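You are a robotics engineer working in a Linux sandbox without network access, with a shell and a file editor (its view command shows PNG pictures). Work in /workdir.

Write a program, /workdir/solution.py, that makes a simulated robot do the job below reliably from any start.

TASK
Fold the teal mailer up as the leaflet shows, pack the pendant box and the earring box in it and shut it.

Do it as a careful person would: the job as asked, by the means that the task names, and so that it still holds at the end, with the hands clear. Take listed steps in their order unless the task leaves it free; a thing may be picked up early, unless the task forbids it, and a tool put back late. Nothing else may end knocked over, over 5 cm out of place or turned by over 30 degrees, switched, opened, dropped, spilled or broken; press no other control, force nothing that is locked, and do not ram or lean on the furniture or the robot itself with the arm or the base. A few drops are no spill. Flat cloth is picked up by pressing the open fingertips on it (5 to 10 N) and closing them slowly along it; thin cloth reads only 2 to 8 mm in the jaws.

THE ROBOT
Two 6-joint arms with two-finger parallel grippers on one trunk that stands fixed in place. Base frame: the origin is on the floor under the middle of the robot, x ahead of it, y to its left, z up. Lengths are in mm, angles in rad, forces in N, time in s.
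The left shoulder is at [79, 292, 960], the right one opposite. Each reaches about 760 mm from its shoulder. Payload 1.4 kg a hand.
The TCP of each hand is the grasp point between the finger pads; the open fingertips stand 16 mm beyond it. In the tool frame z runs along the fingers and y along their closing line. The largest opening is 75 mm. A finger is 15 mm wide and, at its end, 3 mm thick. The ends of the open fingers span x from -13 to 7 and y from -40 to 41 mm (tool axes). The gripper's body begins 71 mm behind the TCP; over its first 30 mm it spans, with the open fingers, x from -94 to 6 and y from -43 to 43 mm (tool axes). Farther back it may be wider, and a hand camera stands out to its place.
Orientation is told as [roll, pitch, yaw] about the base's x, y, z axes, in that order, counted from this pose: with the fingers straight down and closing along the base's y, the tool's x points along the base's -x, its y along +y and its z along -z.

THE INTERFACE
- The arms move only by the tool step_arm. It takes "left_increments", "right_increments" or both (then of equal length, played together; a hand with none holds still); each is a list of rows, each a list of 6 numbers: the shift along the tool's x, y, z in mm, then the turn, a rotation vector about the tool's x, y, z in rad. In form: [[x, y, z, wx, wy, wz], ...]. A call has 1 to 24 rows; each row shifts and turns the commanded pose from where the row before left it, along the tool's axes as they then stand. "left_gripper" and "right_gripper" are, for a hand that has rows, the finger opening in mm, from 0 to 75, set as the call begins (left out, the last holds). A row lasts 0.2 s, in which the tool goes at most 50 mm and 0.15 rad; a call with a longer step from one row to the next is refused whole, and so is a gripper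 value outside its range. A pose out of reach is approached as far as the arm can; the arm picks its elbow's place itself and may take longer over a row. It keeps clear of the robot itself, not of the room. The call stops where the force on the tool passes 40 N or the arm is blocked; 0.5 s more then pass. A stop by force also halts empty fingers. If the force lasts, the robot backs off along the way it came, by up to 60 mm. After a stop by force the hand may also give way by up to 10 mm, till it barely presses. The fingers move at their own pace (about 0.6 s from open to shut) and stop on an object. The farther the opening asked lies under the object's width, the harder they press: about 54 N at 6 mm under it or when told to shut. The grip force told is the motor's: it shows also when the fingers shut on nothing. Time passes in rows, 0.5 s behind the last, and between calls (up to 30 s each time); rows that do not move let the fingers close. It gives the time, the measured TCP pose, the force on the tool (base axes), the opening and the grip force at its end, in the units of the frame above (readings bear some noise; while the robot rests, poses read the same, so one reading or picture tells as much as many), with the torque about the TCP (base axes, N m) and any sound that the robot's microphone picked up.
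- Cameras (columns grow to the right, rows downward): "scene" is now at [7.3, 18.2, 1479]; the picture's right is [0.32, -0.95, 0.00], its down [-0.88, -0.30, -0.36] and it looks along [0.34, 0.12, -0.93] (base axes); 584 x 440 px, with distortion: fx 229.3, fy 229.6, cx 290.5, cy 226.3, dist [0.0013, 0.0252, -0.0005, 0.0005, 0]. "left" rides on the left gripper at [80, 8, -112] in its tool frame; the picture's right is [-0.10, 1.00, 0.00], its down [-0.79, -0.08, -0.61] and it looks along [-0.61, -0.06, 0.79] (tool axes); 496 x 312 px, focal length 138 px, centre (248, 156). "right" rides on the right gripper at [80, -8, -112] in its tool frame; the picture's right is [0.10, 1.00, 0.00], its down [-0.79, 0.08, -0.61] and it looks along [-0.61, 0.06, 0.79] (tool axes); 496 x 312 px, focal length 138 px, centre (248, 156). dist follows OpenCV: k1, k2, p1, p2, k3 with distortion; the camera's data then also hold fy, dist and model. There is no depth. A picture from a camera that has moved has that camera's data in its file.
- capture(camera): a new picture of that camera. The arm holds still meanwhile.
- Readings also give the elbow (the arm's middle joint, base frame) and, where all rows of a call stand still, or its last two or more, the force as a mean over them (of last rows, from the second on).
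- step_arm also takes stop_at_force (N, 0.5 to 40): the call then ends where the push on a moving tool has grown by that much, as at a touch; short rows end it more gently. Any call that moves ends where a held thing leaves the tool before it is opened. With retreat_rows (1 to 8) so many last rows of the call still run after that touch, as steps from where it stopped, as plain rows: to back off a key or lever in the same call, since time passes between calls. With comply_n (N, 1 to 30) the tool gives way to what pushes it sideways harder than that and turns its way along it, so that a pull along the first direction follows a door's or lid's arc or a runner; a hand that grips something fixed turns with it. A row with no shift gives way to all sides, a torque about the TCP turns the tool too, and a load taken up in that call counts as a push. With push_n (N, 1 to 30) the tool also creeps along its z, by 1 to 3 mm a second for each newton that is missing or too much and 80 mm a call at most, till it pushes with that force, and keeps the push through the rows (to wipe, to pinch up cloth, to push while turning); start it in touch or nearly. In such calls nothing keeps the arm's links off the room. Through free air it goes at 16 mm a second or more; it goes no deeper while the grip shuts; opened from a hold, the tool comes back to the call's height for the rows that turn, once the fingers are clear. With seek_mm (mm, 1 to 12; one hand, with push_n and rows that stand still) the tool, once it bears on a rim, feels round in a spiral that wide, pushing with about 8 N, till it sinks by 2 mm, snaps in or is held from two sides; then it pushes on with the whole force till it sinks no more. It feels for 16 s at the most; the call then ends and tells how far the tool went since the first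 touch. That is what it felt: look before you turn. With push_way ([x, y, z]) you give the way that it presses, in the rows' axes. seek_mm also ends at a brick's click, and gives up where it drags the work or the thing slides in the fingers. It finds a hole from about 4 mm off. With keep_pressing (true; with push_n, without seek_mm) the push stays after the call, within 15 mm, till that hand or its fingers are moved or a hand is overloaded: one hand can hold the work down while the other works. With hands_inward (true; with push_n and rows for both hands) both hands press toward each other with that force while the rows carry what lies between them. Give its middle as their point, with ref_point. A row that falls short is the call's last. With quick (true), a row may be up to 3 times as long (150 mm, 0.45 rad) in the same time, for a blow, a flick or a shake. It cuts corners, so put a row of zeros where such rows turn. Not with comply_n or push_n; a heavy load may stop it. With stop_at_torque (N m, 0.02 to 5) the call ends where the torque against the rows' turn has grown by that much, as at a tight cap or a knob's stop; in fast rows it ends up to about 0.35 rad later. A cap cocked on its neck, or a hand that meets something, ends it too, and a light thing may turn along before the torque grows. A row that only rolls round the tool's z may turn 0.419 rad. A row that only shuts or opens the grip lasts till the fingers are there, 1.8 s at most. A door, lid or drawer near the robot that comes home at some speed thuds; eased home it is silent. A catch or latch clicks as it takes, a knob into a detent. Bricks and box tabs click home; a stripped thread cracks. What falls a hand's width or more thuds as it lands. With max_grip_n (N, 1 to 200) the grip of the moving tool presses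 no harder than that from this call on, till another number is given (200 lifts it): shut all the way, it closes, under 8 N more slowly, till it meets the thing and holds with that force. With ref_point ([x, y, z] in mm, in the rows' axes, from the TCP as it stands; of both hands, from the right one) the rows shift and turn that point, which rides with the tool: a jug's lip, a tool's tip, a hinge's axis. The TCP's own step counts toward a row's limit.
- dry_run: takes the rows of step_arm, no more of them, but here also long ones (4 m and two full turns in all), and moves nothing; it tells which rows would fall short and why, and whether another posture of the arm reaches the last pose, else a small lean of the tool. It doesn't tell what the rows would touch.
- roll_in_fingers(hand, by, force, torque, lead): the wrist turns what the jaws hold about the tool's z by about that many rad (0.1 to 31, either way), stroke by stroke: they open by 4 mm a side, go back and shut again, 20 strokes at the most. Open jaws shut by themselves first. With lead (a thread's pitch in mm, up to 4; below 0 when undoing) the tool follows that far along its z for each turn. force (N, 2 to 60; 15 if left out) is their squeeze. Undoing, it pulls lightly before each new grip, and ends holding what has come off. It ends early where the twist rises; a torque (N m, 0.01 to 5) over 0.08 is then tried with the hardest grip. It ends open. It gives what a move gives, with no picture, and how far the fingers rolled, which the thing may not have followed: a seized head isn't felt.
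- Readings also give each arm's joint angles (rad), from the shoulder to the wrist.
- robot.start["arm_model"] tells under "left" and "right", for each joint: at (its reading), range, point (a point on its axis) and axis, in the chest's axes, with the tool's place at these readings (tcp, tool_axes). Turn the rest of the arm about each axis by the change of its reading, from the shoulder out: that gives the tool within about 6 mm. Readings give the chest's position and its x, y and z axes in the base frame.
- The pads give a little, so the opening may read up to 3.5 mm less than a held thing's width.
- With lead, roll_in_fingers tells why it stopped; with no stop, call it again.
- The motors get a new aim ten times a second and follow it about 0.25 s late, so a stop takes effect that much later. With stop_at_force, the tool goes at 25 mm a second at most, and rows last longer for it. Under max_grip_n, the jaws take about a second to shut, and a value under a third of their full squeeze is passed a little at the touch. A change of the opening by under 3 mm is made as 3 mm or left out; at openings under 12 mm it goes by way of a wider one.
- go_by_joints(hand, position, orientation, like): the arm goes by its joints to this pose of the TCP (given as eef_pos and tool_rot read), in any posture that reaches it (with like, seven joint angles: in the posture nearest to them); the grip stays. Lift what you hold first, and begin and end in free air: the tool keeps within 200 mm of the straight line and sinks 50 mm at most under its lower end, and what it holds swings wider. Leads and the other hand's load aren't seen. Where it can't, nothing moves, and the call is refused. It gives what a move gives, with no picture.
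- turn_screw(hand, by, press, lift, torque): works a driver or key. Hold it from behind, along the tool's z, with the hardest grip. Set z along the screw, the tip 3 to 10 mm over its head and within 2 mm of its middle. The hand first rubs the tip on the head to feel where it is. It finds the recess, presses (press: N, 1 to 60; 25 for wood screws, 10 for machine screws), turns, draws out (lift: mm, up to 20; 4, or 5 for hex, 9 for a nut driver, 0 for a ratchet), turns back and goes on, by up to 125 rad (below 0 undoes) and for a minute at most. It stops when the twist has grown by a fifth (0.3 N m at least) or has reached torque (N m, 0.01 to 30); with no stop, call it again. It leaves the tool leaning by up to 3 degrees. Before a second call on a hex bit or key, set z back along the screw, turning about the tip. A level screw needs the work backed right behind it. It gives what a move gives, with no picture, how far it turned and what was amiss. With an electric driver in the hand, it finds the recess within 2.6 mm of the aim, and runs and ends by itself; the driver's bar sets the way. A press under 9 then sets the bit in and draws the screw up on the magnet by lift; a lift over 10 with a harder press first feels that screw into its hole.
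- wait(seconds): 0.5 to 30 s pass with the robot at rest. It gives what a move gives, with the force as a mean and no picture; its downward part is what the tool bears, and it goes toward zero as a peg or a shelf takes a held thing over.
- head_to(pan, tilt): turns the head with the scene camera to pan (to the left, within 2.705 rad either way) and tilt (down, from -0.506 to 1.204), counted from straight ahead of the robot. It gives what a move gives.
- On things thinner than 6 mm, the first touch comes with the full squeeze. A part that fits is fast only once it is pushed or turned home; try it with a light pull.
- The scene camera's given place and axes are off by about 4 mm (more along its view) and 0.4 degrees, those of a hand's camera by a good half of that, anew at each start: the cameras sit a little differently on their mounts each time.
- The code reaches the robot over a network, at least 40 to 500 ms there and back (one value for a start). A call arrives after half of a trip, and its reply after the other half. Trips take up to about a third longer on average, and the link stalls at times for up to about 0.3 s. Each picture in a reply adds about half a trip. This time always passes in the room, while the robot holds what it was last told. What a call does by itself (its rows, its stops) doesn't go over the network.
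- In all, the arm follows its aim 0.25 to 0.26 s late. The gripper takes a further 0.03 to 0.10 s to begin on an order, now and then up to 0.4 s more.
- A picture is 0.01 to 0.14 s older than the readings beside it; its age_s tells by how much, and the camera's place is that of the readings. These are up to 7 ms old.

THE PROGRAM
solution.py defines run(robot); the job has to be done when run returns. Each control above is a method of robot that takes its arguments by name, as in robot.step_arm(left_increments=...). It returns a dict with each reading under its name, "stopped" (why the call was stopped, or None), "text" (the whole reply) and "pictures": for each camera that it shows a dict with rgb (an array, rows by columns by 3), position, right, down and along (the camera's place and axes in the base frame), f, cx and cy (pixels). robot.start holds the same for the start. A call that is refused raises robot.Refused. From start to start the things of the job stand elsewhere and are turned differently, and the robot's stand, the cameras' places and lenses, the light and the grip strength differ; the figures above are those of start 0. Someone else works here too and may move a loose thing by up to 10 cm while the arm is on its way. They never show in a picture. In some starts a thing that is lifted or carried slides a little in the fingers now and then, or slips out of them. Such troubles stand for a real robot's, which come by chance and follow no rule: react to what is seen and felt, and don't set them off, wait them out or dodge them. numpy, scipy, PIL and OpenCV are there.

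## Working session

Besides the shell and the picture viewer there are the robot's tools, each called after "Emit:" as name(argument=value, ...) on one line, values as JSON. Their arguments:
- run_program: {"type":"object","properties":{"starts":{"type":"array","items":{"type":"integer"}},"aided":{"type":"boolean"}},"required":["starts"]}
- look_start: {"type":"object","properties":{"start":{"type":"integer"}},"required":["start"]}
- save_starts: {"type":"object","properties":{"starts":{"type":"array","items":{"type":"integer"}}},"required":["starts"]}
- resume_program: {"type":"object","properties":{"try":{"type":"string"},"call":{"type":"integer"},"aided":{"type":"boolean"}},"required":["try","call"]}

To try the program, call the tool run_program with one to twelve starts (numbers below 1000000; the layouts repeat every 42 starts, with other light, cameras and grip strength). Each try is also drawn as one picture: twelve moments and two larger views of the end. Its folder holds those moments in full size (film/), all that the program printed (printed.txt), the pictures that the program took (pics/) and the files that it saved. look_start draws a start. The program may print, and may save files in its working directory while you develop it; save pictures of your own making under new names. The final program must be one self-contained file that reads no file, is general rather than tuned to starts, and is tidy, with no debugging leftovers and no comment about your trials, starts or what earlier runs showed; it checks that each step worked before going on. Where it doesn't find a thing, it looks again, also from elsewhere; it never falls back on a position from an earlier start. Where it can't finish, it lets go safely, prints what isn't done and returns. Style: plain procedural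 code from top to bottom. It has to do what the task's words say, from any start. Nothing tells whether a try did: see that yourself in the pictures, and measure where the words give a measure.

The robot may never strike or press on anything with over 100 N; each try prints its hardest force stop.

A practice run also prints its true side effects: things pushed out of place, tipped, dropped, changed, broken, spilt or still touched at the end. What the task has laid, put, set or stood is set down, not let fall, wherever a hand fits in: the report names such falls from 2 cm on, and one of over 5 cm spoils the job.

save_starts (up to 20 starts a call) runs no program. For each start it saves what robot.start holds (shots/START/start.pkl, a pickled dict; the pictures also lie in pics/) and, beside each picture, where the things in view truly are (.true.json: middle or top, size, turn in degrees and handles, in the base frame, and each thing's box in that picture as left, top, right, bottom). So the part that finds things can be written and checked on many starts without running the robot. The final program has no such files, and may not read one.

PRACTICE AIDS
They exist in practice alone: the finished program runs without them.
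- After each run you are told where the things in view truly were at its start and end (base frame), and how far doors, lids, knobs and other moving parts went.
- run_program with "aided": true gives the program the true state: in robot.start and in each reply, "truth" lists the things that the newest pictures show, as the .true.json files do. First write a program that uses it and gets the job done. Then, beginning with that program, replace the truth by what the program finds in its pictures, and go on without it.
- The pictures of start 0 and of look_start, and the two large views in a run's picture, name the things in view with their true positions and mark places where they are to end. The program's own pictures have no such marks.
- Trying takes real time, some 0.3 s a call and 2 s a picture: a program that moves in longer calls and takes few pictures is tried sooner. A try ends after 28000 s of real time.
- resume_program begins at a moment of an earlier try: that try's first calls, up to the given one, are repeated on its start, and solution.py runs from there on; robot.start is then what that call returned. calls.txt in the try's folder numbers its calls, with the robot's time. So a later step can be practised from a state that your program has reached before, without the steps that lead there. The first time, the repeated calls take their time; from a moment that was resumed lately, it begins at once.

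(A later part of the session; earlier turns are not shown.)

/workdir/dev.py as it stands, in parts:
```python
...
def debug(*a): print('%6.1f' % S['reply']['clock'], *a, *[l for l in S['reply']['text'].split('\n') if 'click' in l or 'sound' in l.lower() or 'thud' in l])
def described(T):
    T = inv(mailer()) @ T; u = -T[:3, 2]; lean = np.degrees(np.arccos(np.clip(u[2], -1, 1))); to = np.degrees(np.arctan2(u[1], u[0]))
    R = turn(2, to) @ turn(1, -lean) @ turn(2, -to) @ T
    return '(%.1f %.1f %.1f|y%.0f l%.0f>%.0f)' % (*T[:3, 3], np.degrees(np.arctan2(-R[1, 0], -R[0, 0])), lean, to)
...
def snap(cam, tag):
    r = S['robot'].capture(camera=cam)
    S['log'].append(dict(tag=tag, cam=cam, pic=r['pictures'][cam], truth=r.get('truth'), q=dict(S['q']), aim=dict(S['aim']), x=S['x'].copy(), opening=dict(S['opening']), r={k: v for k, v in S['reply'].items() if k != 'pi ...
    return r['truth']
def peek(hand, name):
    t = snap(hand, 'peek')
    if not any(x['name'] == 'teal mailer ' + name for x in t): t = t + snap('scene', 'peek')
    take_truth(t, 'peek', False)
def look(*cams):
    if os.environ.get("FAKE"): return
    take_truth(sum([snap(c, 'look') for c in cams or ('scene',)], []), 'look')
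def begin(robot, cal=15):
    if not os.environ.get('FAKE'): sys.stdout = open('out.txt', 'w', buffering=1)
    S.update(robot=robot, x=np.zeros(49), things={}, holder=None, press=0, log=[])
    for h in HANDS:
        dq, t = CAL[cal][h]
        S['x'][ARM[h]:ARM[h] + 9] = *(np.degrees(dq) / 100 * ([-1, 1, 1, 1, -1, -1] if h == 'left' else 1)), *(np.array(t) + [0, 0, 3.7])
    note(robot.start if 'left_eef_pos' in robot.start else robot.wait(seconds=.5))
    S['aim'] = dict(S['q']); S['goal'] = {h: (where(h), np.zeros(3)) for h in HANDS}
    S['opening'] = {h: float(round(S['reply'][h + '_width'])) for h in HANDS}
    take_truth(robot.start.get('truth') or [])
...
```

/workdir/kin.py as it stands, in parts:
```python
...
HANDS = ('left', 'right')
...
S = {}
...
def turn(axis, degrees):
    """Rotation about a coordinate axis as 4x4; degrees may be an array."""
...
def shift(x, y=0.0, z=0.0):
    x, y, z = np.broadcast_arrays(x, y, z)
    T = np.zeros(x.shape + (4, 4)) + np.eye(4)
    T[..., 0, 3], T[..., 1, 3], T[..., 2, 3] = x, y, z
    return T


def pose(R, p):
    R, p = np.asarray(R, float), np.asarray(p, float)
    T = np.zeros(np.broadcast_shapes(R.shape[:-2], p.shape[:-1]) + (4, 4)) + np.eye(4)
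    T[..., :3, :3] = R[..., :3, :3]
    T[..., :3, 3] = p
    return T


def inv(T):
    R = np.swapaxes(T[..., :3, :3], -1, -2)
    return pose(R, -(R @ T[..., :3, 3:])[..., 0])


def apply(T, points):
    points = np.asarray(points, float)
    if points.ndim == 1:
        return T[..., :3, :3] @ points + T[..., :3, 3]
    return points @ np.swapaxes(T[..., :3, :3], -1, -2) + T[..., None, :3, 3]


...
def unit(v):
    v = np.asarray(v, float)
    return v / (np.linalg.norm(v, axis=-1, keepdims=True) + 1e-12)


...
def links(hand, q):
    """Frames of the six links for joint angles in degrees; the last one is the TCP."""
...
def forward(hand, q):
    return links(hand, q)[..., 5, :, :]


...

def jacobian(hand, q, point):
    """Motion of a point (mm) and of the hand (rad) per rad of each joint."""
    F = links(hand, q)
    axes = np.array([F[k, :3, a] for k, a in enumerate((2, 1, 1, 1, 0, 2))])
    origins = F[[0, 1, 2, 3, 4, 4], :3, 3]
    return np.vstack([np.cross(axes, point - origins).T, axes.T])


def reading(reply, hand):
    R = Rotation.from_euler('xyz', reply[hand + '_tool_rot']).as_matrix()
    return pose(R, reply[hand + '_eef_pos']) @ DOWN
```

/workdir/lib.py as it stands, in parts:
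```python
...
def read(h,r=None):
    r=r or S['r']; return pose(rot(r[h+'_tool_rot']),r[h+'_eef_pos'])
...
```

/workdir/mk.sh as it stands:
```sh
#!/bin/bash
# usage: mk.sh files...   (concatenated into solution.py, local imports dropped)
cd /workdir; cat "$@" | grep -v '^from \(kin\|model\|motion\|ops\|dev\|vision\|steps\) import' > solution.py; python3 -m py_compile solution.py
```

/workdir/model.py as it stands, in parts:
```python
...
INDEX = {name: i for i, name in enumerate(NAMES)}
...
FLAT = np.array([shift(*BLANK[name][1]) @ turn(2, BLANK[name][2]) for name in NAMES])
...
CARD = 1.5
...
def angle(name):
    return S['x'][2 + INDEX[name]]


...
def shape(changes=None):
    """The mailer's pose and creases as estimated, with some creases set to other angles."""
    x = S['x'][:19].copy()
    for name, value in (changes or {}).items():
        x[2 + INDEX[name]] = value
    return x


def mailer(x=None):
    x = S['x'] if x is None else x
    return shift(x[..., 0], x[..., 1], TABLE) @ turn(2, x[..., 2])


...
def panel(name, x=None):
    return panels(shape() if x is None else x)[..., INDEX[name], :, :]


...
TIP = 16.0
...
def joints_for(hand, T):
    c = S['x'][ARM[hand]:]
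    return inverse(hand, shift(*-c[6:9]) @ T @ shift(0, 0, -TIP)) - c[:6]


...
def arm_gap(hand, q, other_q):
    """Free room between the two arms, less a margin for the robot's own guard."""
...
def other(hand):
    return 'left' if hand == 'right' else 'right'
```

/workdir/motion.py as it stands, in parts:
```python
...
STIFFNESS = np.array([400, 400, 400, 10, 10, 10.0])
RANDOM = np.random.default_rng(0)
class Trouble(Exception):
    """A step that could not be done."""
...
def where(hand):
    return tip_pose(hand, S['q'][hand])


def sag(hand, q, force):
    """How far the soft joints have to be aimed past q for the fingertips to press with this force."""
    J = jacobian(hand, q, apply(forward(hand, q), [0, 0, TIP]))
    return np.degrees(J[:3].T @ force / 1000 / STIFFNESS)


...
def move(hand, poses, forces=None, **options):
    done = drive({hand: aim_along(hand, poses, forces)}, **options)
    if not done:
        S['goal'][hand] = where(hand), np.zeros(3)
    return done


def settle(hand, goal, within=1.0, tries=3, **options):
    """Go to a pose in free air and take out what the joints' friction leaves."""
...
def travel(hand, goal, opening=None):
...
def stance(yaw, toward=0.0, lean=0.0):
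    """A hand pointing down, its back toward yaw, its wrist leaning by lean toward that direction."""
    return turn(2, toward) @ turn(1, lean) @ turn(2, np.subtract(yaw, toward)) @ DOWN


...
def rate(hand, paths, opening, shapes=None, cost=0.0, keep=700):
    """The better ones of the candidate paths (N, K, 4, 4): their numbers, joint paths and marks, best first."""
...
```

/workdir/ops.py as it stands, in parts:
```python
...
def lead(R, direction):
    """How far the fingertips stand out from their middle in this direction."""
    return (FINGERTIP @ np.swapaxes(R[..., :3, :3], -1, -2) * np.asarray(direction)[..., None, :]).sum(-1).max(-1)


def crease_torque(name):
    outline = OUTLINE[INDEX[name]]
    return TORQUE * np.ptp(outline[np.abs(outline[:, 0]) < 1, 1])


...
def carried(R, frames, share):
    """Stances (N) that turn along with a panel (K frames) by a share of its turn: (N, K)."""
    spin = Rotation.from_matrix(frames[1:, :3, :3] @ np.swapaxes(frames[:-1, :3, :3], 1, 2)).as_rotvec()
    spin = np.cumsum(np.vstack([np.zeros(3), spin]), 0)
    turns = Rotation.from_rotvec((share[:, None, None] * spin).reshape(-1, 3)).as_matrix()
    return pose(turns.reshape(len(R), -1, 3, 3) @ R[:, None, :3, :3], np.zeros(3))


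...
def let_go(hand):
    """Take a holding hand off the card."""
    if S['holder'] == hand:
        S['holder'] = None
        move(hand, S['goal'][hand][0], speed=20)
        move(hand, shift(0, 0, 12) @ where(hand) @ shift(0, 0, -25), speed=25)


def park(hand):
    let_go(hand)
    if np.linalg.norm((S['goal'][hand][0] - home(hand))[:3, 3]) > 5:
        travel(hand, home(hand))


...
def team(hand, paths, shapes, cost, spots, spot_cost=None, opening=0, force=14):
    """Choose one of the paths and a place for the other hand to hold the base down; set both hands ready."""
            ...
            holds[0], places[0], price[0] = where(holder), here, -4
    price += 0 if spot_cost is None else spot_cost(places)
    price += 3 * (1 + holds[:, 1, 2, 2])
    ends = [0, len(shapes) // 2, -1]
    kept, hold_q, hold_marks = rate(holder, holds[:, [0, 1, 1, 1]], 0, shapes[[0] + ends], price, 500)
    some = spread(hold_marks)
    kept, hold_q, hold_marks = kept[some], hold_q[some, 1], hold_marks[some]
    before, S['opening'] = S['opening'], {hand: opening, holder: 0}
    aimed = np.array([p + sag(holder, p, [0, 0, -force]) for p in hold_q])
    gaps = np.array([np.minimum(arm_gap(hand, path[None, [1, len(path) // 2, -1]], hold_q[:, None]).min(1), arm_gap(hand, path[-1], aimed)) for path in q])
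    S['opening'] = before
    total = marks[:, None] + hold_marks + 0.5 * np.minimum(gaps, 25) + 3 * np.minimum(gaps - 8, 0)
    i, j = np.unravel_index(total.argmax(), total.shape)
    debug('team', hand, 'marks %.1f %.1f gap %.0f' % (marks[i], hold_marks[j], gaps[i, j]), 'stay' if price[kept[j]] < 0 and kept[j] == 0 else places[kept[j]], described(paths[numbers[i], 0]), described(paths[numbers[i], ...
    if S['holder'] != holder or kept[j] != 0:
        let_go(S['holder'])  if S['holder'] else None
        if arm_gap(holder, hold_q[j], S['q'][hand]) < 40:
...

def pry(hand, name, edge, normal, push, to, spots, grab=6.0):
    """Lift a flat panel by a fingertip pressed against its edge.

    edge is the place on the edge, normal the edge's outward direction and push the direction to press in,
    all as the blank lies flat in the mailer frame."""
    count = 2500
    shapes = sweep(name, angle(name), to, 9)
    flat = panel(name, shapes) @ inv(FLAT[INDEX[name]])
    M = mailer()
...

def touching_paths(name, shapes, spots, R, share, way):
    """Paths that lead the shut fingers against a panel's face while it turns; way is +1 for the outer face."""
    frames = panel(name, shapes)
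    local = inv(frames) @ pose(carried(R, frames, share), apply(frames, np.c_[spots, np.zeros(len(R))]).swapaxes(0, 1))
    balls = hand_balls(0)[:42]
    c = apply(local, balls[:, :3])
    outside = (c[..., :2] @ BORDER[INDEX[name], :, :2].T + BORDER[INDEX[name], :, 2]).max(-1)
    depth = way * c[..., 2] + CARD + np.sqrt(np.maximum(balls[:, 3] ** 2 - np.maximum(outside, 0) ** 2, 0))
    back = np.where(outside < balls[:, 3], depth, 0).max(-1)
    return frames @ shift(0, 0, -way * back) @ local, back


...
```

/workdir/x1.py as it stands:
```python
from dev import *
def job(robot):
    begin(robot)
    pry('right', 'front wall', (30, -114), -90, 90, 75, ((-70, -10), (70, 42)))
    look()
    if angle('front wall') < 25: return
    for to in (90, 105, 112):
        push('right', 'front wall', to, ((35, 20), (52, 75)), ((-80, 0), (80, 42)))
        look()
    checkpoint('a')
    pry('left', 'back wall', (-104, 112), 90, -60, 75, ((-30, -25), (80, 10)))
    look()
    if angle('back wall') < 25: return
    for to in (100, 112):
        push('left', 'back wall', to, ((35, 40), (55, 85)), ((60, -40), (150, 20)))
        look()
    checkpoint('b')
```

```bash
cd /workdir; cat $(ls -d runs/* | tail -1)/out.txt
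```

```text
   0.0 TRUTH  ([446.0, 45.0, 741.0], -75.0, 0)  ?fw,bw,l,tf,llw,rfe,rbe,row,rwt,riw,rlw
   6.5 press (-16.8 36.9 -0.3|y60 l33>171) [0.5, -0.2, 20.8] [ 0.1 -1.7  0.  -0.4 11.  -3. ]
  19.2 outer bias 0 pre 6 [-6.   0.7] 3.4 [-5.4  1.2] 1.3 [4.4 2.3] 5.3 [4.8 3.6] [24.9 13.4] -> 0.9 [447.0, 45.0, 741.0]
  29.8 outer bias -1 pre 9 [-5.9  0.6] 4.9 [-5.7  0.8] 3.1 [5.9 0.9] 3.5 [6.6 1.8] [11.1  7.7] -> 4.4 [450.0, 46.0, 741.0]
  39.1 outer bias 1 pre 4 [-6.5  0.5] 9.1 [-5.7  1.5] 0.7 [23.3  6. ] 1.7 [25.5  7.5] [27. 15.] -> 0.2 [450.0, 46.0, 741.0]
  50.2 outer out15 bias 0 pre 6 [-8.8 -0.1] 10.2 [-7.6  0.4] 2.4 [31.4 13.8] 1.8 [32.8 15.8] [34.6 23.4] -> 0.2 [450.0, 46.0, 741.0]
  60.8 outer out15 bias -1 pre 9 [-8.2  0. ] 5.1 [-7.3  0.2] 6.7 [47. 21.] 1.8 [48.9 23.1] [51.  31.2] -> 0.2 [450.0, 46.0, 741.0]
  70.4 outer out15 bias 1 pre 4 [-7.6 -0.1] 6.9 [-6.8  1.3] 1.6 [18.6  9.3] 0.3 [20.4 11.1] [22.8 19.4] -> 0.2 [450.0, 46.0, 741.0]
  81.1 outer in15 bias 0 pre 6 [-4.3  0.6] 7.3 [-4.8  1.3] 2.5 [7. 1.] 1.2 [7.1 1.9] [7.9 6.7] -> 4.0 [450.0, 46.0, 741.0]
  91.1 outer in15 bias -1 pre 9 [-5.1  0.6] 4.9 [-5.8  1.1] 4.6 [8.2 0.1] 6.9 [8.4 1.1] [12.4  4.1] -> 1.9 [453.0, 47.0, 741.0]
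 100.2 outer in15 bias 1 pre 4 [-5.1  0.6] 4.2 [-4.6  1.8] 1.5 [9.2 1.4] 1.5 [9.5 2.3] [10.2  7.3] -> 4.4 [453.0, 47.0, 741.0]
 112.6 back bias 0 pre 6 [-7.5  1.3] 8.2 [-6.9  2.1] 3.5 [32.   8.9] 1.9 [33.4 10.1] [34.5 17.9] -> 0.6 [453.0, 47.0, 741.0]
 122.8 back bias -1 pre 9 [-7.4  1.2] 9.3 [-6.7  1.5] 6.4 [50.5 14.1] 0.7 [51.7 15.5] [52.1 21.8] -> 0.5 [453.0, 47.0, 741.0]
 132.1 back bias 1 pre 4 [-6.5  1.5] 9.2 [-5.9  2.3] 1.0 [20.   6.9] 0.9 [20.7  8. ] [22.6 15.9] -> 0.5 [453.0, 47.0, 741.0]
 145.0 pad15 bias 0 pre 6 [-7.5  0. ] 8.4 [-6.4  0.6] 5.5 [30.9 13.9] 1.1 [32.  15.3] [33.8 23. ] -> 0.5 [453.0, 47.0, 741.0]
 155.5 pad15 bias -1 pre 9 [-7.4  0. ] 8.1 [-7.2  0.3] 9.1 [48.6 21.8] 1.5 [50.  23.4] [52.  31.9] -> -0.0 [453.0, 47.0, 741.0]
 165.3 pad15 bias 1 pre 4 [-7.5  0.1] 9.9 [-6.   0.9] 5.7 [19.7  9.8] 0.8 [20.7 11.3] [23.3 20.3] -> -0.0 [453.0, 47.0, 741.0]
stopped: stopped in row 4 (right hand): the force on the tool passed its limit at 40 N (the readings are from after the stop); the commanded pose is now the measured one []
 180.7 pad40 bias 0 pre 6 [-8.8 -1.5] 14.9 [-7.  -0.9] 23.3 [-6.1  0.6] 6.3 [18.7 17.7] [22.  27.9] -> -0.0 [453.0, 47.0, 741.0]
stopped: stopped in row 4 (right hand): the force on the tool passed its limit at 43 N (the readings are from after the stop); the commanded pose is now the measured one []
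 191.6 pad40 bias -1 pre 9 [-6.8 -1.7] 24.9 [-5.2  0.4] 13.7 [29.4 23.3] 1.5 [30.8 27.5] [33. 36.] -> -0.0 [453.0, 47.0, 741.0]
stopped: stopped in row 4 (right hand): the force on the tool passed its limit at 40 N (the readings are from after the stop); the commanded pose is now the measured one []
 203.9 pad40 bias 1 pre 4 [-6.8 -1.7] 25.4 [-5.4 -0.6] 25.4 [-2.3  0.1] 11.5 [12.9 12. ] [16.4 22.9] -> -0.0 [454.0, 47.0, 741.0]
```

```bash
cd /workdir
python3 - <<'E'
s=open('kin.py').read()
a=s.index("def jacobian");b=s.index("def reading")
s=s[:a]+'''def jacobian(hand, q, point):
    """Motion (mm per rad of each joint) of a point that rides with the hand: (..., 6, 3)."""
    F = links(hand, q)
    axes = np.stack([F[..., k, :3, a] for k, a in enumerate((2, 1, 1, 1, 0, 2))], -2)
    return np.cross(axes, point[..., None, :] - F[..., [0, 1, 2, 3, 4, 4], :3, 3])


'''+s[b:]
open('kin.py','w').write(s)
s=open('motion.py').read()
s=s.replace("    return np.degrees(J[:3].T @ force / 1000 / STIFFNESS)","    return np.degrees(J @ np.asarray(force, float) / 1000 / STIFFNESS)")
open('motion.py','w').write(s)
s=open('ops.py').read()
s=s.replace("aimed = np.array([p + sag(holder, p, [0, 0, -force]) for p in hold_q])","aimed = hold_q + sag(holder, hold_q, [0, 0, -force])")
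a=s.index("def pry(");b=s.index("def touching_paths")
s=s[:a]+'''def pry(hand, name, edge, normal, push, to, spots, grab=5.5):
    """Lift a flat panel by a fingertip pressed against its edge.

    edge is the place on the edge, normal the edge's outward direction and push the direction to press in,
    all as the blank lies flat in the mailer frame."""
    count = 6000
    steps = np.array([0, 0.06, 0.14, 0.25, 0.4, 0.55, 0.7, 0.85, 1])
    angles = angle(name) + (to - angle(name)) * steps
    shapes = np.array([shape({name: a}) for a in angles])
    flat = panel(name, shapes) @ inv(FLAT[INDEX[name]])
    out, along = (np.array([np.cos(np.radians(a)), np.sin(np.radians(a)), 0]) for a in (normal, push))
    forces = flat[:, :3, :3] @ (grab * along)
    outward = flat[0, :3, :3] @ out
    askew, lean = RANDOM.uniform(-15, 15, count), RANDOM.uniform(0, 28, count)
    R = turn(2, S['x'][2]) @ stance(normal + RANDOM.choice([-90, 90], count) + askew, RANDOM.uniform(-180, 180, count), lean)
    offset = lead(R, -outward)[:, None] * outward + lead(R, [0, 0, -1])[:, None] * [0, 0, 1]
    turned = carried(R, flat, RANDOM.uniform(0, 0.7, count))
    arc = pose(turned, apply(flat, [*edge, -CARD]) + ((turned @ inv(R)[:, None])[..., :3, :3] @ offset[:, None, :, None])[..., 0])
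    landing = shift(*(3 * outward)) @ arc[:, 0]
    paths = np.concatenate([(shift(0, 0, 25) @ landing)[:, None], arc], 1)
    # The soft wrist has to swing the fingertip down toward the edge, not up over it.
    q = joints_for(hand, landing)
    swing = unit((forward(hand, q + sag(hand, q, forces[0] / 10)) - forward(hand, q)) @ [0, 0, TIP, 1])[:, 2]
    cost = 0.05 * lean + 0.12 * np.abs(askew) + 90 * np.maximum(0, np.abs(swing + 0.17) - 0.04) + 30 * np.maximum(0, R[:, :3, 2] @ outward - 0.25)
    best = team(hand, paths, shapes[[0, *range(9)]], cost, spots,
                lambda p: 0.04 * np.abs((p - edge) @ [-along[1], along[0]]), force=27)
    arc, landing = arc[best], landing[best]
    settle(hand, shift(0, 0, 6) @ landing)
    landing = shift(*(S['goal'][hand][0] - shift(0, 0, 6) @ landing)[:2, 3]) @ landing
    move(hand, [landing, landing], [[0, 0, 0], [0, 0, -5]], speed=6)
    level = where(hand)[2, 3] - landing[2, 3] + 0.5
    debug('level', level, 'swing', swing[best], described(where(hand)), S['reply'][hand + '_force'])
    snap(hand, 'landed')
    arc = shift(0, 0, level) @ arc
    move(hand, [shift(0, 0, level) @ landing, arc[0]], [[0, 0, 0], forces[0]], speed=6)
    debug('edge', described(where(hand)), S['reply'][hand + '_force'])
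    snap(hand, 'edge')
    yielded = np.clip(flat[0, :3, :3].T @ (where(hand) - arc[0])[:3, 3], -9, 9) * [1, 1, 0]
    arc = shift(*(flat[:, :3, :3] @ yielded).T) @ arc
    lever = apply(inv(FLAT[INDEX[name]]), [*edge, 0])[0]
    forces += flat[:, :3, 2] * crease_torque(name) / lever * np.minimum(1, (angles - angles[0]) / 24)[:, None]
    for k in (1, 3, 5, 7):
        move(hand, arc[k:k + 2], forces[k:k + 2], speed=3 if k == 1 else 8)
        debug('arc', angles[k + 1], described(where(hand)), described(arc[k + 1]))
        peek(hand, name)
    S['x'][:19] = shapes[-1]
    S['goal'][hand] = where(hand), forces[-1]
    move(hand, [where(hand), shift(*(flat[-1, :3, :3] @ (-12 * along) + [0, 0, 10])) @ where(hand)], speed=15)
    S['x'][2 + INDEX[name]] = max(0, to - 24)


'''+s[b:]
open('ops.py','w').write(s)
E
for w in "'left', 'front wall', (-30" "'right', 'front wall', (30"; do
cat > x0.py <<E
from dev import *
def job(robot):
    begin(robot)
    pry($w, -114), -90, 90, 75, ((-70, -10), (70, 42)))
E
./mk.sh kin.py model.py motion.py ops.py dev.py x0.py; python3 fake.py 15 | grep 'team\|calls\|level\|rr'; done;  ./mk.sh kin.py model.py motion.py ops.py dev.py x1.py; python3 fake.py 15 | grep 'team\|calls\|rr\|Trou\|level'
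```

```text
ValueError: operands could not be broadcast together with shapes (6000,1,3) (6,6000,3) 
calls 0 cpu 0
ValueError: operands could not be broadcast together with shapes (6000,1,3) (6,6000,3) 
calls 0 cpu 0
ValueError: operands could not be broadcast together with shapes (6000,1,3) (6,6000,3) 
calls 0 cpu 0
```

```bash
cd /workdir; sed -i 's/F\[..., \[0, 1, 2, 3, 4, 4\], :3, 3\])/F[..., :3, 3][..., [0, 1, 2, 3, 4, 4], :])/' kin.py
for w in "'left', 'front wall', (-30" "'right', 'front wall', (30"; do
cat > x0.py <<E
from dev import *
def job(robot):
    begin(robot)
    pry($w, -114), -90, 90, 75, ((-70, -10), (70, 42)))
E
./mk.sh kin.py model.py motion.py ops.py dev.py x0.py; python3 fake.py 15 | grep 'team\|calls\|level\|rr'; done;  ./mk.sh kin.py model.py motion.py ops.py dev.py x1.py; python3 fake.py 15 | grep 'team\|calls\|rr\|Trou\|level'
```

```text
   0.0 team left marks 13.5 9.9 gap 31 [55.2 -7.8] (-30.0 -119.6 26.4|y-1 l14>126) (-30.0 -71.7 62.9|y-1 l15>122) (55.2 -7.8 5.3|y110 l47>15)
  12.6 level 0.5 swing -0.14239315418327916 (-30.0 -119.6 1.4|y-1 l14>126) [0, 0, 0]
calls 12 cpu 2
   0.0 team right marks 9.8 12.2 gap 27 [-2.4  0.4] (30.0 -120.0 26.8|y7 l19>65) (30.0 -72.1 63.4|y7 l22>68) (-2.4 0.4 5.9|y68 l44>142)
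  13.2 level 0.5000000000001137 swing -0.11902506636201206 (30.0 -120.0 1.8|y7 l19>65) [0, 0, 0]
calls 12 cpu 2
   0.0 team right marks 9.8 12.2 gap 27 [-2.4  0.4] (30.0 -120.0 26.8|y7 l19>65) (30.0 -72.1 63.4|y7 l22>68) (-2.4 0.4 5.9|y68 l44>142)
  13.2 level 0.5000000000001137 swing -0.11902506636201206 (30.0 -120.0 1.8|y7 l19>65) [0, 0, 0]
  22.4 team right marks 15.1 17.7 gap 70 stay (79.0 -117.1 51.9|y161 l44>-67) (70.8 -56.0 53.1|y159 l33>-60) (-2.4 0.4 5.9|y68 l44>142)
  34.6 team right marks 16.9 17.7 gap 61 stay (66.8 -110.4 59.3|y132 l55>-70) (58.4 -41.0 52.0|y132 l55>-70) (-2.4 0.4 5.9|y68 l44>142)
  40.4 team right marks 17.3 17.7 gap 45 stay (51.5 -90.7 74.2|y-160 l36>-80) (48.5 -35.5 50.4|y-160 l36>-80) (-2.4 0.4 5.9|y68 l44>142)
  47.2 team left marks 13.1 11.1 gap 26 [25.3 -8. ] (-104.0 118.1 27.5|y-4 l23>-157) (-104.0 69.0 63.6|y-13 l58>-115) (25.3 -8.0 7.6|y135 l45>-16)
  63.9 level 0.5000000000001137 swing -0.1598430382313024 (-104.0 118.1 2.5|y-4 l23>-157) [0, 0, 0]
  72.9 team left marks -20.3 14.6 gap 150 [145.4 -39.1] (-104.2 86.9 39.5|y132 l65>-138) (-84.0 57.2 56.6|y124 l76>-134) (145.4 -39.1 5.2|y30 l20>19)
  91.8 team left marks -14.0 18.6 gap 175 stay (-103.4 81.0 65.1|y166 l57>-173) (-78.5 37.1 53.5|y164 l57>-170) (145.4 -39.1 5.2|y30 l20>19)
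calls 54 cpu 13
```

```bash
cd /workdir; sed -i "s/pry('left', 'back wall', (-104, 112), 90, -60, 75, ((-30, -25), (80, 10)))/pry('left', 'back wall', (-104, 112), 90, -65, 100, ((0, -35), (85, 10)))/; s/for to in (100, 112)/for to in (112,)/" x1.py;  ./mk.sh kin.py model.py motion.py ops.py dev.py x1.py; python3 fake.py 15 | grep 'team\|calls\|rr\|Trou\|level' | tail -4
```

```text
  47.2 team left marks 12.0 6.2 gap 75 [ 80.9 -12.2] (-104.0 117.9 27.6|y178 l24>-143) (-104.0 42.5 65.2|y169 l66>-111) (80.9 -12.2 7.7|y-161 l45>-4)
  62.4 level 0.4999999999998863 swing -0.13471029765792425 (-104.0 117.9 2.6|y178 l24>-143) [0, 0, 0]
  72.0 team left marks -13.9 14.5 gap 180 [147.8 -37.5] (-108.1 74.1 58.9|y121 l63>-158) (-83.2 40.8 51.7|y121 l63>-158) (147.8 -37.5 5.7|y-6 l26>-1)
calls 50 cpu 11
```

Emit:
run_program(starts=[15], aided=true)

```text
start 15: the program ran to its end; ended at 27 s after 24 calls; force stops 0; side effects: parcel is still touched; picture: runs/023_start15/film.png
truly, at the start (base frame, mm): teal mailer middle [446.0, 45.0, 741.0], turned -75.0 degrees; pendant box middle [646.0, -106.0, 762.0], turned -159.0 degrees; teal mailer inside top [450.0, 46.0, 743.0], turned -75.0 degrees; earring box middle [674.0, -192.0, 761.0], turned -159.0 degrees; teal mailer left inner wall middle [398.0, 233.0, 741.0], turned to -0.0 degrees (shut 90.0, open 0.0); mailer leaflet middle [601.0, 436.0, 873.0], turned -47.0 degrees; teal mailer left wall top middle [406.0, 200.0, 741.0], turned to -0.0 degrees (shut 90.0, open 0.0); teal mailer left outer wall middle [415.0, 166.0, 741.0], turned to -0.0 degrees (shut 90.0, open 0.0); teal mailer left front ear middle [339.0, 133.0, 741.0], turned to -0.0 degrees (shut 90.0, open 0.0); teal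 mailer left back ear middle [497.0, 175.0, 741.0], turned to 0.0 degrees (shut 90.0, open 0.0)
truly, at the end (base frame, mm): teal mailer middle [448.0, 45.0, 741.0], turned -75.0 degrees; pendant box middle [646.0, -106.0, 762.0], turned -159.0 degrees; teal mailer inside top [452.0, 46.0, 743.0], turned -75.0 degrees; earring box middle [674.0, -192.0, 761.0], turned -159.0 degrees; teal mailer back wall middle [528.0, 67.0, 742.0], turned to 0.2 degrees (shut 90.0, open 0.0); teal mailer front wall middle [368.0, 24.0, 741.0], turned to 0.0 degrees (shut 90.0, open 0.0); teal mailer left outer wall middle [415.0, 166.0, 742.0], turned to 0.4 degrees (shut 90.0, open 0.0); teal mailer right front ear middle [398.0, -84.0, 742.0], turned to 0.0 degrees (shut 90.0, open 0.0); teal mailer left back ear middle [498.0, 175.0, 742.0], turned to 0.0 degrees (shut 90.0, open 0.0); teal mailer right outer wall middle [480.0, -76.0, 742.0], turned to 0.0 degrees (shut 90.0, open 0.0); teal mailer left front ear middle [340.0, 133.0, 742.0], turned to 0.0 degrees (shut 90.0, open 0.0); teal mailer right back ear middle [555.0, -42.0, 742.0], turned to 0.1 degrees (shut 90.0, open 0.0); teal mailer left wall top middle [407.0, 200.0, 742.0], turned to 0.0 degrees (shut 90.0, open 0.0); teal mailer lid middle [607.0, 88.0, 742.0], turned to 0.1 degrees (shut 90.0, open 0.0); teal mailer right wall top middle [489.0, -109.0, 742.0], turned to -0.0 degrees (shut 90.0, open 0.0); teal mailer left lid wing middle [579.0, 189.0, 742.0], turned to -0.0 degrees (shut 90.0, open 0.0)
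truly, parts that move: teal mailer left inner wall turns from 90 (shut) to 0 (open) degrees: -0 at the start, -0 to -0 on the way, -0 at the end; teal mailer left wall top turns from 90 (shut) to 0 (open) degrees: -0 at the start, -0 to -0 on the way, 0 at the end; teal mailer left outer wall turns from 90 (shut) to 0 (open) degrees: -0 at the start, -0 to 0.4 on the way, 0.4 at the end; teal mailer left front ear turns from 90 (shut) to 0 (open) degrees: -0 at the start, -0 to -0 on the way, 0 at the end; teal mailer left back ear turns from 90 (shut) to 0 (open) degrees: 0 at the start, 0 to 0 on the way, 0 at the end; teal mailer back wall turns from 90 (shut) to 0 (open) degrees: -0 at the start, -0 to 0.2 on the way, 0.2 at the end; teal mailer front wall turns from 90 (shut) to 0 (open) degrees: 0 at the start, 0 to 3.3 on the way, 0 at the end; teal mailer lid turns from 90 (shut) to 0 (open) degrees: -0 at the start, -0 to 0.1 on the way, 0.1 at the end
```

```bash
cd /workdir; cat $(ls -d runs/* | tail -1)/out.txt
```

```text
   0.0 TRUTH  ([446.0, 45.0, 741.0], -75.0, 0)  ?fw,bw,l,tf,llw,rfe,rbe,row,rwt,riw,rlw
   0.0 team right marks 9.8 12.2 gap 27 [-2.4  0.4] (30.0 -120.0 26.8|y7 l19>65) (30.0 -72.1 63.4|y7 l22>68) (-2.4 0.4 5.9|y68 l44>142)
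  10.0 press (-6.3 6.1 -2.3|y67 l41>143) [-6.3, 2.6, 27.6] [ 0.  -1.7 -0.3 10.6 16.8 -4.1]
  17.9 level 0.5284740509147241 swing -0.11902506636201206 (31.3 -119.5 1.8|y7 l19>67) [-0.2, -0.8, 5.4]
  20.2 edge (31.9 -115.4 2.3|y7 l18>66) [-6.3, -4.2, 3.2]
  21.7 arc 10.500000000000002 (32.6 -114.0 7.0|y7 l19>66) (31.9 -114.6 13.4|y7 l20>65)
  21.7 TRUTH peek ([447.0, 45.0, 741.0], -75.0, 0) fw 3.3 ?tf,liw,riw,rlw
  22.9 arc 30.0 (25.9 -77.7 23.7|y7 l15>50) (31.9 -107.9 33.0|y7 l20>66)
  22.9 TRUTH peek ([448.0, 45.0, 741.0], -75.0, 0)  ?tf,liw,riw,rlw
  24.2 arc 52.5 (27.6 -58.6 43.6|y6 l14>52) (31.9 -92.7 51.2|y7 l21>67)
  24.2 TRUTH peek ([448.0, 45.0, 741.0], -75.0, 0)  ?tf,liw,riw,rlw
  25.5 arc 75.0 (32.2 -45.4 53.4|y6 l16>60) (31.9 -71.6 62.3|y7 l22>68)
  25.5 TRUTH peek ([448.0, 45.0, 741.0], -75.0, 0)  ?tf,liw,llw,rlw
  27.0 TRUTH look ([448.0, 45.0, 741.0], -75.0, 0)  ?tf,liw,riw,rlw
```

```bash
cd /workdir; python3 - <<'E'
s=open('ops.py').read()
a=s.index("def pry(");b=s.index("def touching_paths")
s=s[:a]+'''def pry(hand, name, edge, normal, to, spots, grab=5.5, opening=75):
    """Lift a flat panel by the pad of one open finger pressed against its edge; the other hand holds the base.

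    edge is the place on the edge and normal the edge's outward direction, as the blank lies flat."""
    count = 3000
    steps = np.array([0, 0.06, 0.14, 0.25, 0.4, 0.55, 0.7, 0.85, 1])
    angles = angle(name) + (to - angle(name)) * steps
    shapes = np.array([shape({name: a}) for a in angles])
    flat = panel(name, shapes) @ inv(FLAT[INDEX[name]])
    out = turn(2, normal)[:3, 0]
    forces = flat[:, :3, :3] @ (-grab * out)
    outward = flat[0, :3, :3] @ out
    way, pitch = RANDOM.choice([-1, 1], count), RANDOM.uniform(-20, 20, count)
    R = turn(2, S['x'][2] + normal) @ turn(1, RANDOM.uniform(4.5, 6, count)) @ turn(0, pitch) @ stance(90 * way)
    finger = shift(0, -way * opening / 2, 0)
    turned = carried(R, flat, RANDOM.uniform(0, 0.4, count))
    arc = pose(turned, apply(flat, [*edge, -CARD])) @ inv(finger)[:, None]
    arc = shift(0, 0, 6 * np.abs(np.sin(np.radians(pitch))))[:, None] @ arc
    landing = shift(*(3 * outward)) @ arc[:, 0]
    paths = np.concatenate([(shift(0, 0, 25) @ landing)[:, None], arc], 1)
    q = joints_for(hand, landing)
    pad = TIP * np.eye(4)[2] + finger[:, :, 3]
    J = jacobian(hand, q, (forward(hand, q) @ pad[:, :, None])[:, :3, 0])
    swing = unit(np.einsum('nji,nj->ni', J, J @ forces[0] / STIFFNESS))[:, 2]
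    cost = 0.1 * np.abs(pitch) + 90 * np.maximum(0, np.abs(swing + 0.15) - 0.06)
    best = team(hand, paths, shapes[[0, *range(9)]], cost, spots,
                lambda p: 0.04 * np.abs((p - edge) @ [-out[1], out[0]]), opening, force=27)
    arc, landing = arc[best], landing[best]
    S['bear'] = finger[best, :3, 3]
    settle(hand, shift(0, 0, 6) @ landing)
    landing = shift(*(S['goal'][hand][0] - shift(0, 0, 6) @ landing)[:2, 3]) @ landing
    move(hand, [landing, landing], [[0, 0, 0], [0, 0, -5]], speed=6)
    level = ((where(hand) - landing) @ finger[best])[2, 3] + 0.3
    debug('level', level, 'swing', swing[best], described(where(hand) @ finger[best]), S['reply'][hand + '_force'])
    snap(hand, 'landed')
    arc = shift(0, 0, level) @ arc
    move(hand, [shift(0, 0, level) @ landing, arc[0]], [[0, 0, 0], forces[0]], speed=6)
    debug('edge', described(where(hand) @ finger[best]), S['reply'][hand + '_force'])
    snap(hand, 'edge')
    yielded = np.clip(flat[0, :3, :3].T @ (where(hand) - arc[0])[:3, 3], -9, 9) * [1, 1, 0]
    arc = shift(*(flat[:, :3, :3] @ yielded).T) @ arc
    lever = apply(inv(FLAT[INDEX[name]]), [*edge, 0])[0]
    forces += flat[:, :3, 2] * crease_torque(name) / lever * np.minimum(1, (angles - angles[0]) / 24)[:, None]
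    for k in (1, 3, 5, 7):
        move(hand, arc[k:k + 2], forces[k:k + 2], speed=3 if k == 1 else 8)
        debug('arc', angles[k + 1], described(where(hand) @ finger[best]), described(arc[k + 1] @ finger[best]))
        peek(hand, name)
    S['x'][:19] = shapes[-1]
    S['goal'][hand] = where(hand), forces[-1]
    move(hand, [where(hand), shift(*(flat[-1, :3, :3] @ (12 * out) + [0, 0, 10])) @ where(hand)], speed=15)
    S['bear'] = np.zeros(3)
    S['x'][2 + INDEX[name]] = max(0, to - 24)


def lever(hand, name, edge, normal, to, span=70, grip=10, weight=20):
    """Lift a flat panel with one hand: one fingertip pins the card down inside the crease,
    the other grips the panel's edge, and the hand rolls over the first."""
    count = 300
    angles = angle(name) + (to - angle(name)) * np.linspace(0, 1, 9)
    shapes = np.array([shape({name: a}) for a in angles])
    flat = panel(name, shapes) @ inv(FLAT[INDEX[name]])
    out = turn(2, normal)[:3, 0]
    outward = flat[0, :3, :3] @ out
    pin = apply(flat[0], np.r_[edge, CARD] - span * out)
    line = apply(flat, [*edge, -CARD]) - pin
    width = np.linalg.norm(line, axis=1)
    roll = np.degrees(np.arctan2(line[:, 2], line @ outward))
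    way, pitch = RANDOM.choice([-1, 1], count), RANDOM.uniform(-1, 1, (2, count)) * [[12], [25]]
    pitches = pitch[0, :, None] + (pitch[1] - pitch[0])[:, None] * np.linspace(0, 1, 9)
    R = turn(2, S['x'][2] + normal) @ turn(1, -roll) @ turn(0, pitches) @ stance(90 * way)[:, None]
    arc = shift(0, 0, 6 * np.abs(np.sin(np.radians(pitches)))) @ pose(R, pin + line / 2)
    opening = min(75, span + 5)
    landing = shift(*(1.5 * outward)) @ arc[:, 0]
    paths = np.concatenate([(shift(0, 0, 25) @ landing)[:, None], arc], 1)
    numbers, q, marks = rate(hand, paths, opening, shapes[[0, *range(9)]], 0.2 * np.abs(pitch[0]) + 0.1 * np.abs(pitch[1]))
    if not len(numbers) or marks[0] < -5:
        raise Trouble('the %s hand cannot reach the %s' % (hand, name))
    best = numbers[0]
    arc, landing = arc[best], landing[best]
    debug('lever', hand, name, 'mark', marks[0], described(arc[0]), described(arc[-1]))
    let_go(S['holder']) if S['holder'] else None
    if arm_gap(hand, q[0], S['q'][other(hand)]).min() < 30:
        park(other(hand))
    travel(hand, paths[best, 0], opening)
    settle(hand, shift(0, 0, 7) @ landing)
    landing = shift(*(S['goal'][hand][0] - shift(0, 0, 7) @ landing)[:2, 3]) @ landing
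    move(hand, [landing, landing], [[0, 0, 0], [0, 0, -10]], speed=6)
    level = (where(hand) - landing)[2, 3] + 1
    debug('level', level, described(where(hand)), S['reply'][hand + '_force'])
    snap(hand, 'landed')
    arc = shift(0, 0, level) @ arc
    S['bear'] = np.array([0, way[best] * span / 2, 0]) * 0.75
    move(hand, arc[0], [0, 0, -weight], speed=6)
    move(hand, arc[0], [0, 0, -weight], grip=span - 25, max_grip_n=grip, rest=6)
    S['opening'][hand] = span
    debug('gripped', S['reply'][hand + '_width'], S['reply'][hand + '_grasp_force'], described(where(hand)), S['reply'][hand + '_force'])
    snap(hand, 'edge')
    S['bear'] = np.array([0, way[best] * span / 2, 0])
    for k in (1, 3, 5, 7):
        move(hand, arc[k:k + 2], [0, 0, -weight], speed=8)
        debug('arc', angles[k + 1], width[k + 1], S['reply'][hand + '_width'], described(where(hand)), described(arc[k + 1]), S['reply'][hand + '_force'])
        peek(hand, name)
    S['x'][:19] = shapes[-1]
    move(hand, arc[-1], speed=15)
    S['bear'] = np.zeros(3)
    move(hand, arc[-1], grip=75, max_grip_n=200, rest=2)
    move(hand, shift(0, 0, 8) @ arc[-1] @ shift(0, 0, -25), speed=15)
    S['x'][2 + INDEX[name]] = max(0, to - 24)


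'''+s[b:]
open('ops.py','w').write(s)
s=open('motion.py').read()
s=s.replace("apply(forward(hand, q), [0, 0, TIP]))","apply(forward(hand, q), S['bear'] + [0, 0, TIP]))")
open('motion.py','w').write(s)
s=open('dev.py').read()
s=s.replace("press=0,","press=0, bear=np.zeros(3),")
open('dev.py','w').write(s)
E
cat > x1.py <<'E'
from dev import *
def job(robot):
    begin(robot)
    print(described(mailer() @ stance(90)), (stance(90) @ [0, 1, 0, 0]))
    lever('left', 'back wall', (-99, 112), 90, 70)
    look()
    for h in HANDS:
        try: lever(h, 'left wall top', (-224, 0), 180, 70, 71); break
        except Trouble as e: print(e)
    look()
    pry('right', 'front wall', (30, -114), -90, 80, ((-80, -10), (70, 42)))
    look()
E
./mk.sh kin.py model.py motion.py ops.py dev.py x1.py; python3 fake.py 15 | grep -v TRUTH
```

```text
(0.0 0.0 0.0|y90 l0>-180) [-1.  0.  0.  0.]
   0.0 lever left back wall mark 8.118572376126195 (-99.0 77.0 1.7|y0 l3>121) (-99.0 57.8 30.8|y-2 l60>-94)
   5.3 level 0.9999999999998863 (-99.0 78.5 1.7|y0 l3>121) [0, 0, 0]
Traceback (most recent call last):
  File "solution.py", line 754, in run
    try: job(robot)
         ~~~^^^^^^^
  File "solution.py", line 761, in job
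    lever('left', 'back wall', (-99, 112), 90, 70)
    ~~~~~^^^^^^^^^^^^^^^^^^^^^^^^^^^^^^^^^^^^^^^^^
  File "solution.py", line 651, in lever
    debug('gripped', S['reply'][hand + '_width'], S['reply'][hand + '_grasp_force'], described(where(hand)), S['reply'][hand + '_force'])
                                                  ~~~~~~~~~~^^^^^^^^^^^^^^^^^^^^^^^
KeyError: 'left_grasp_force'
calls 5 cpu 0
```

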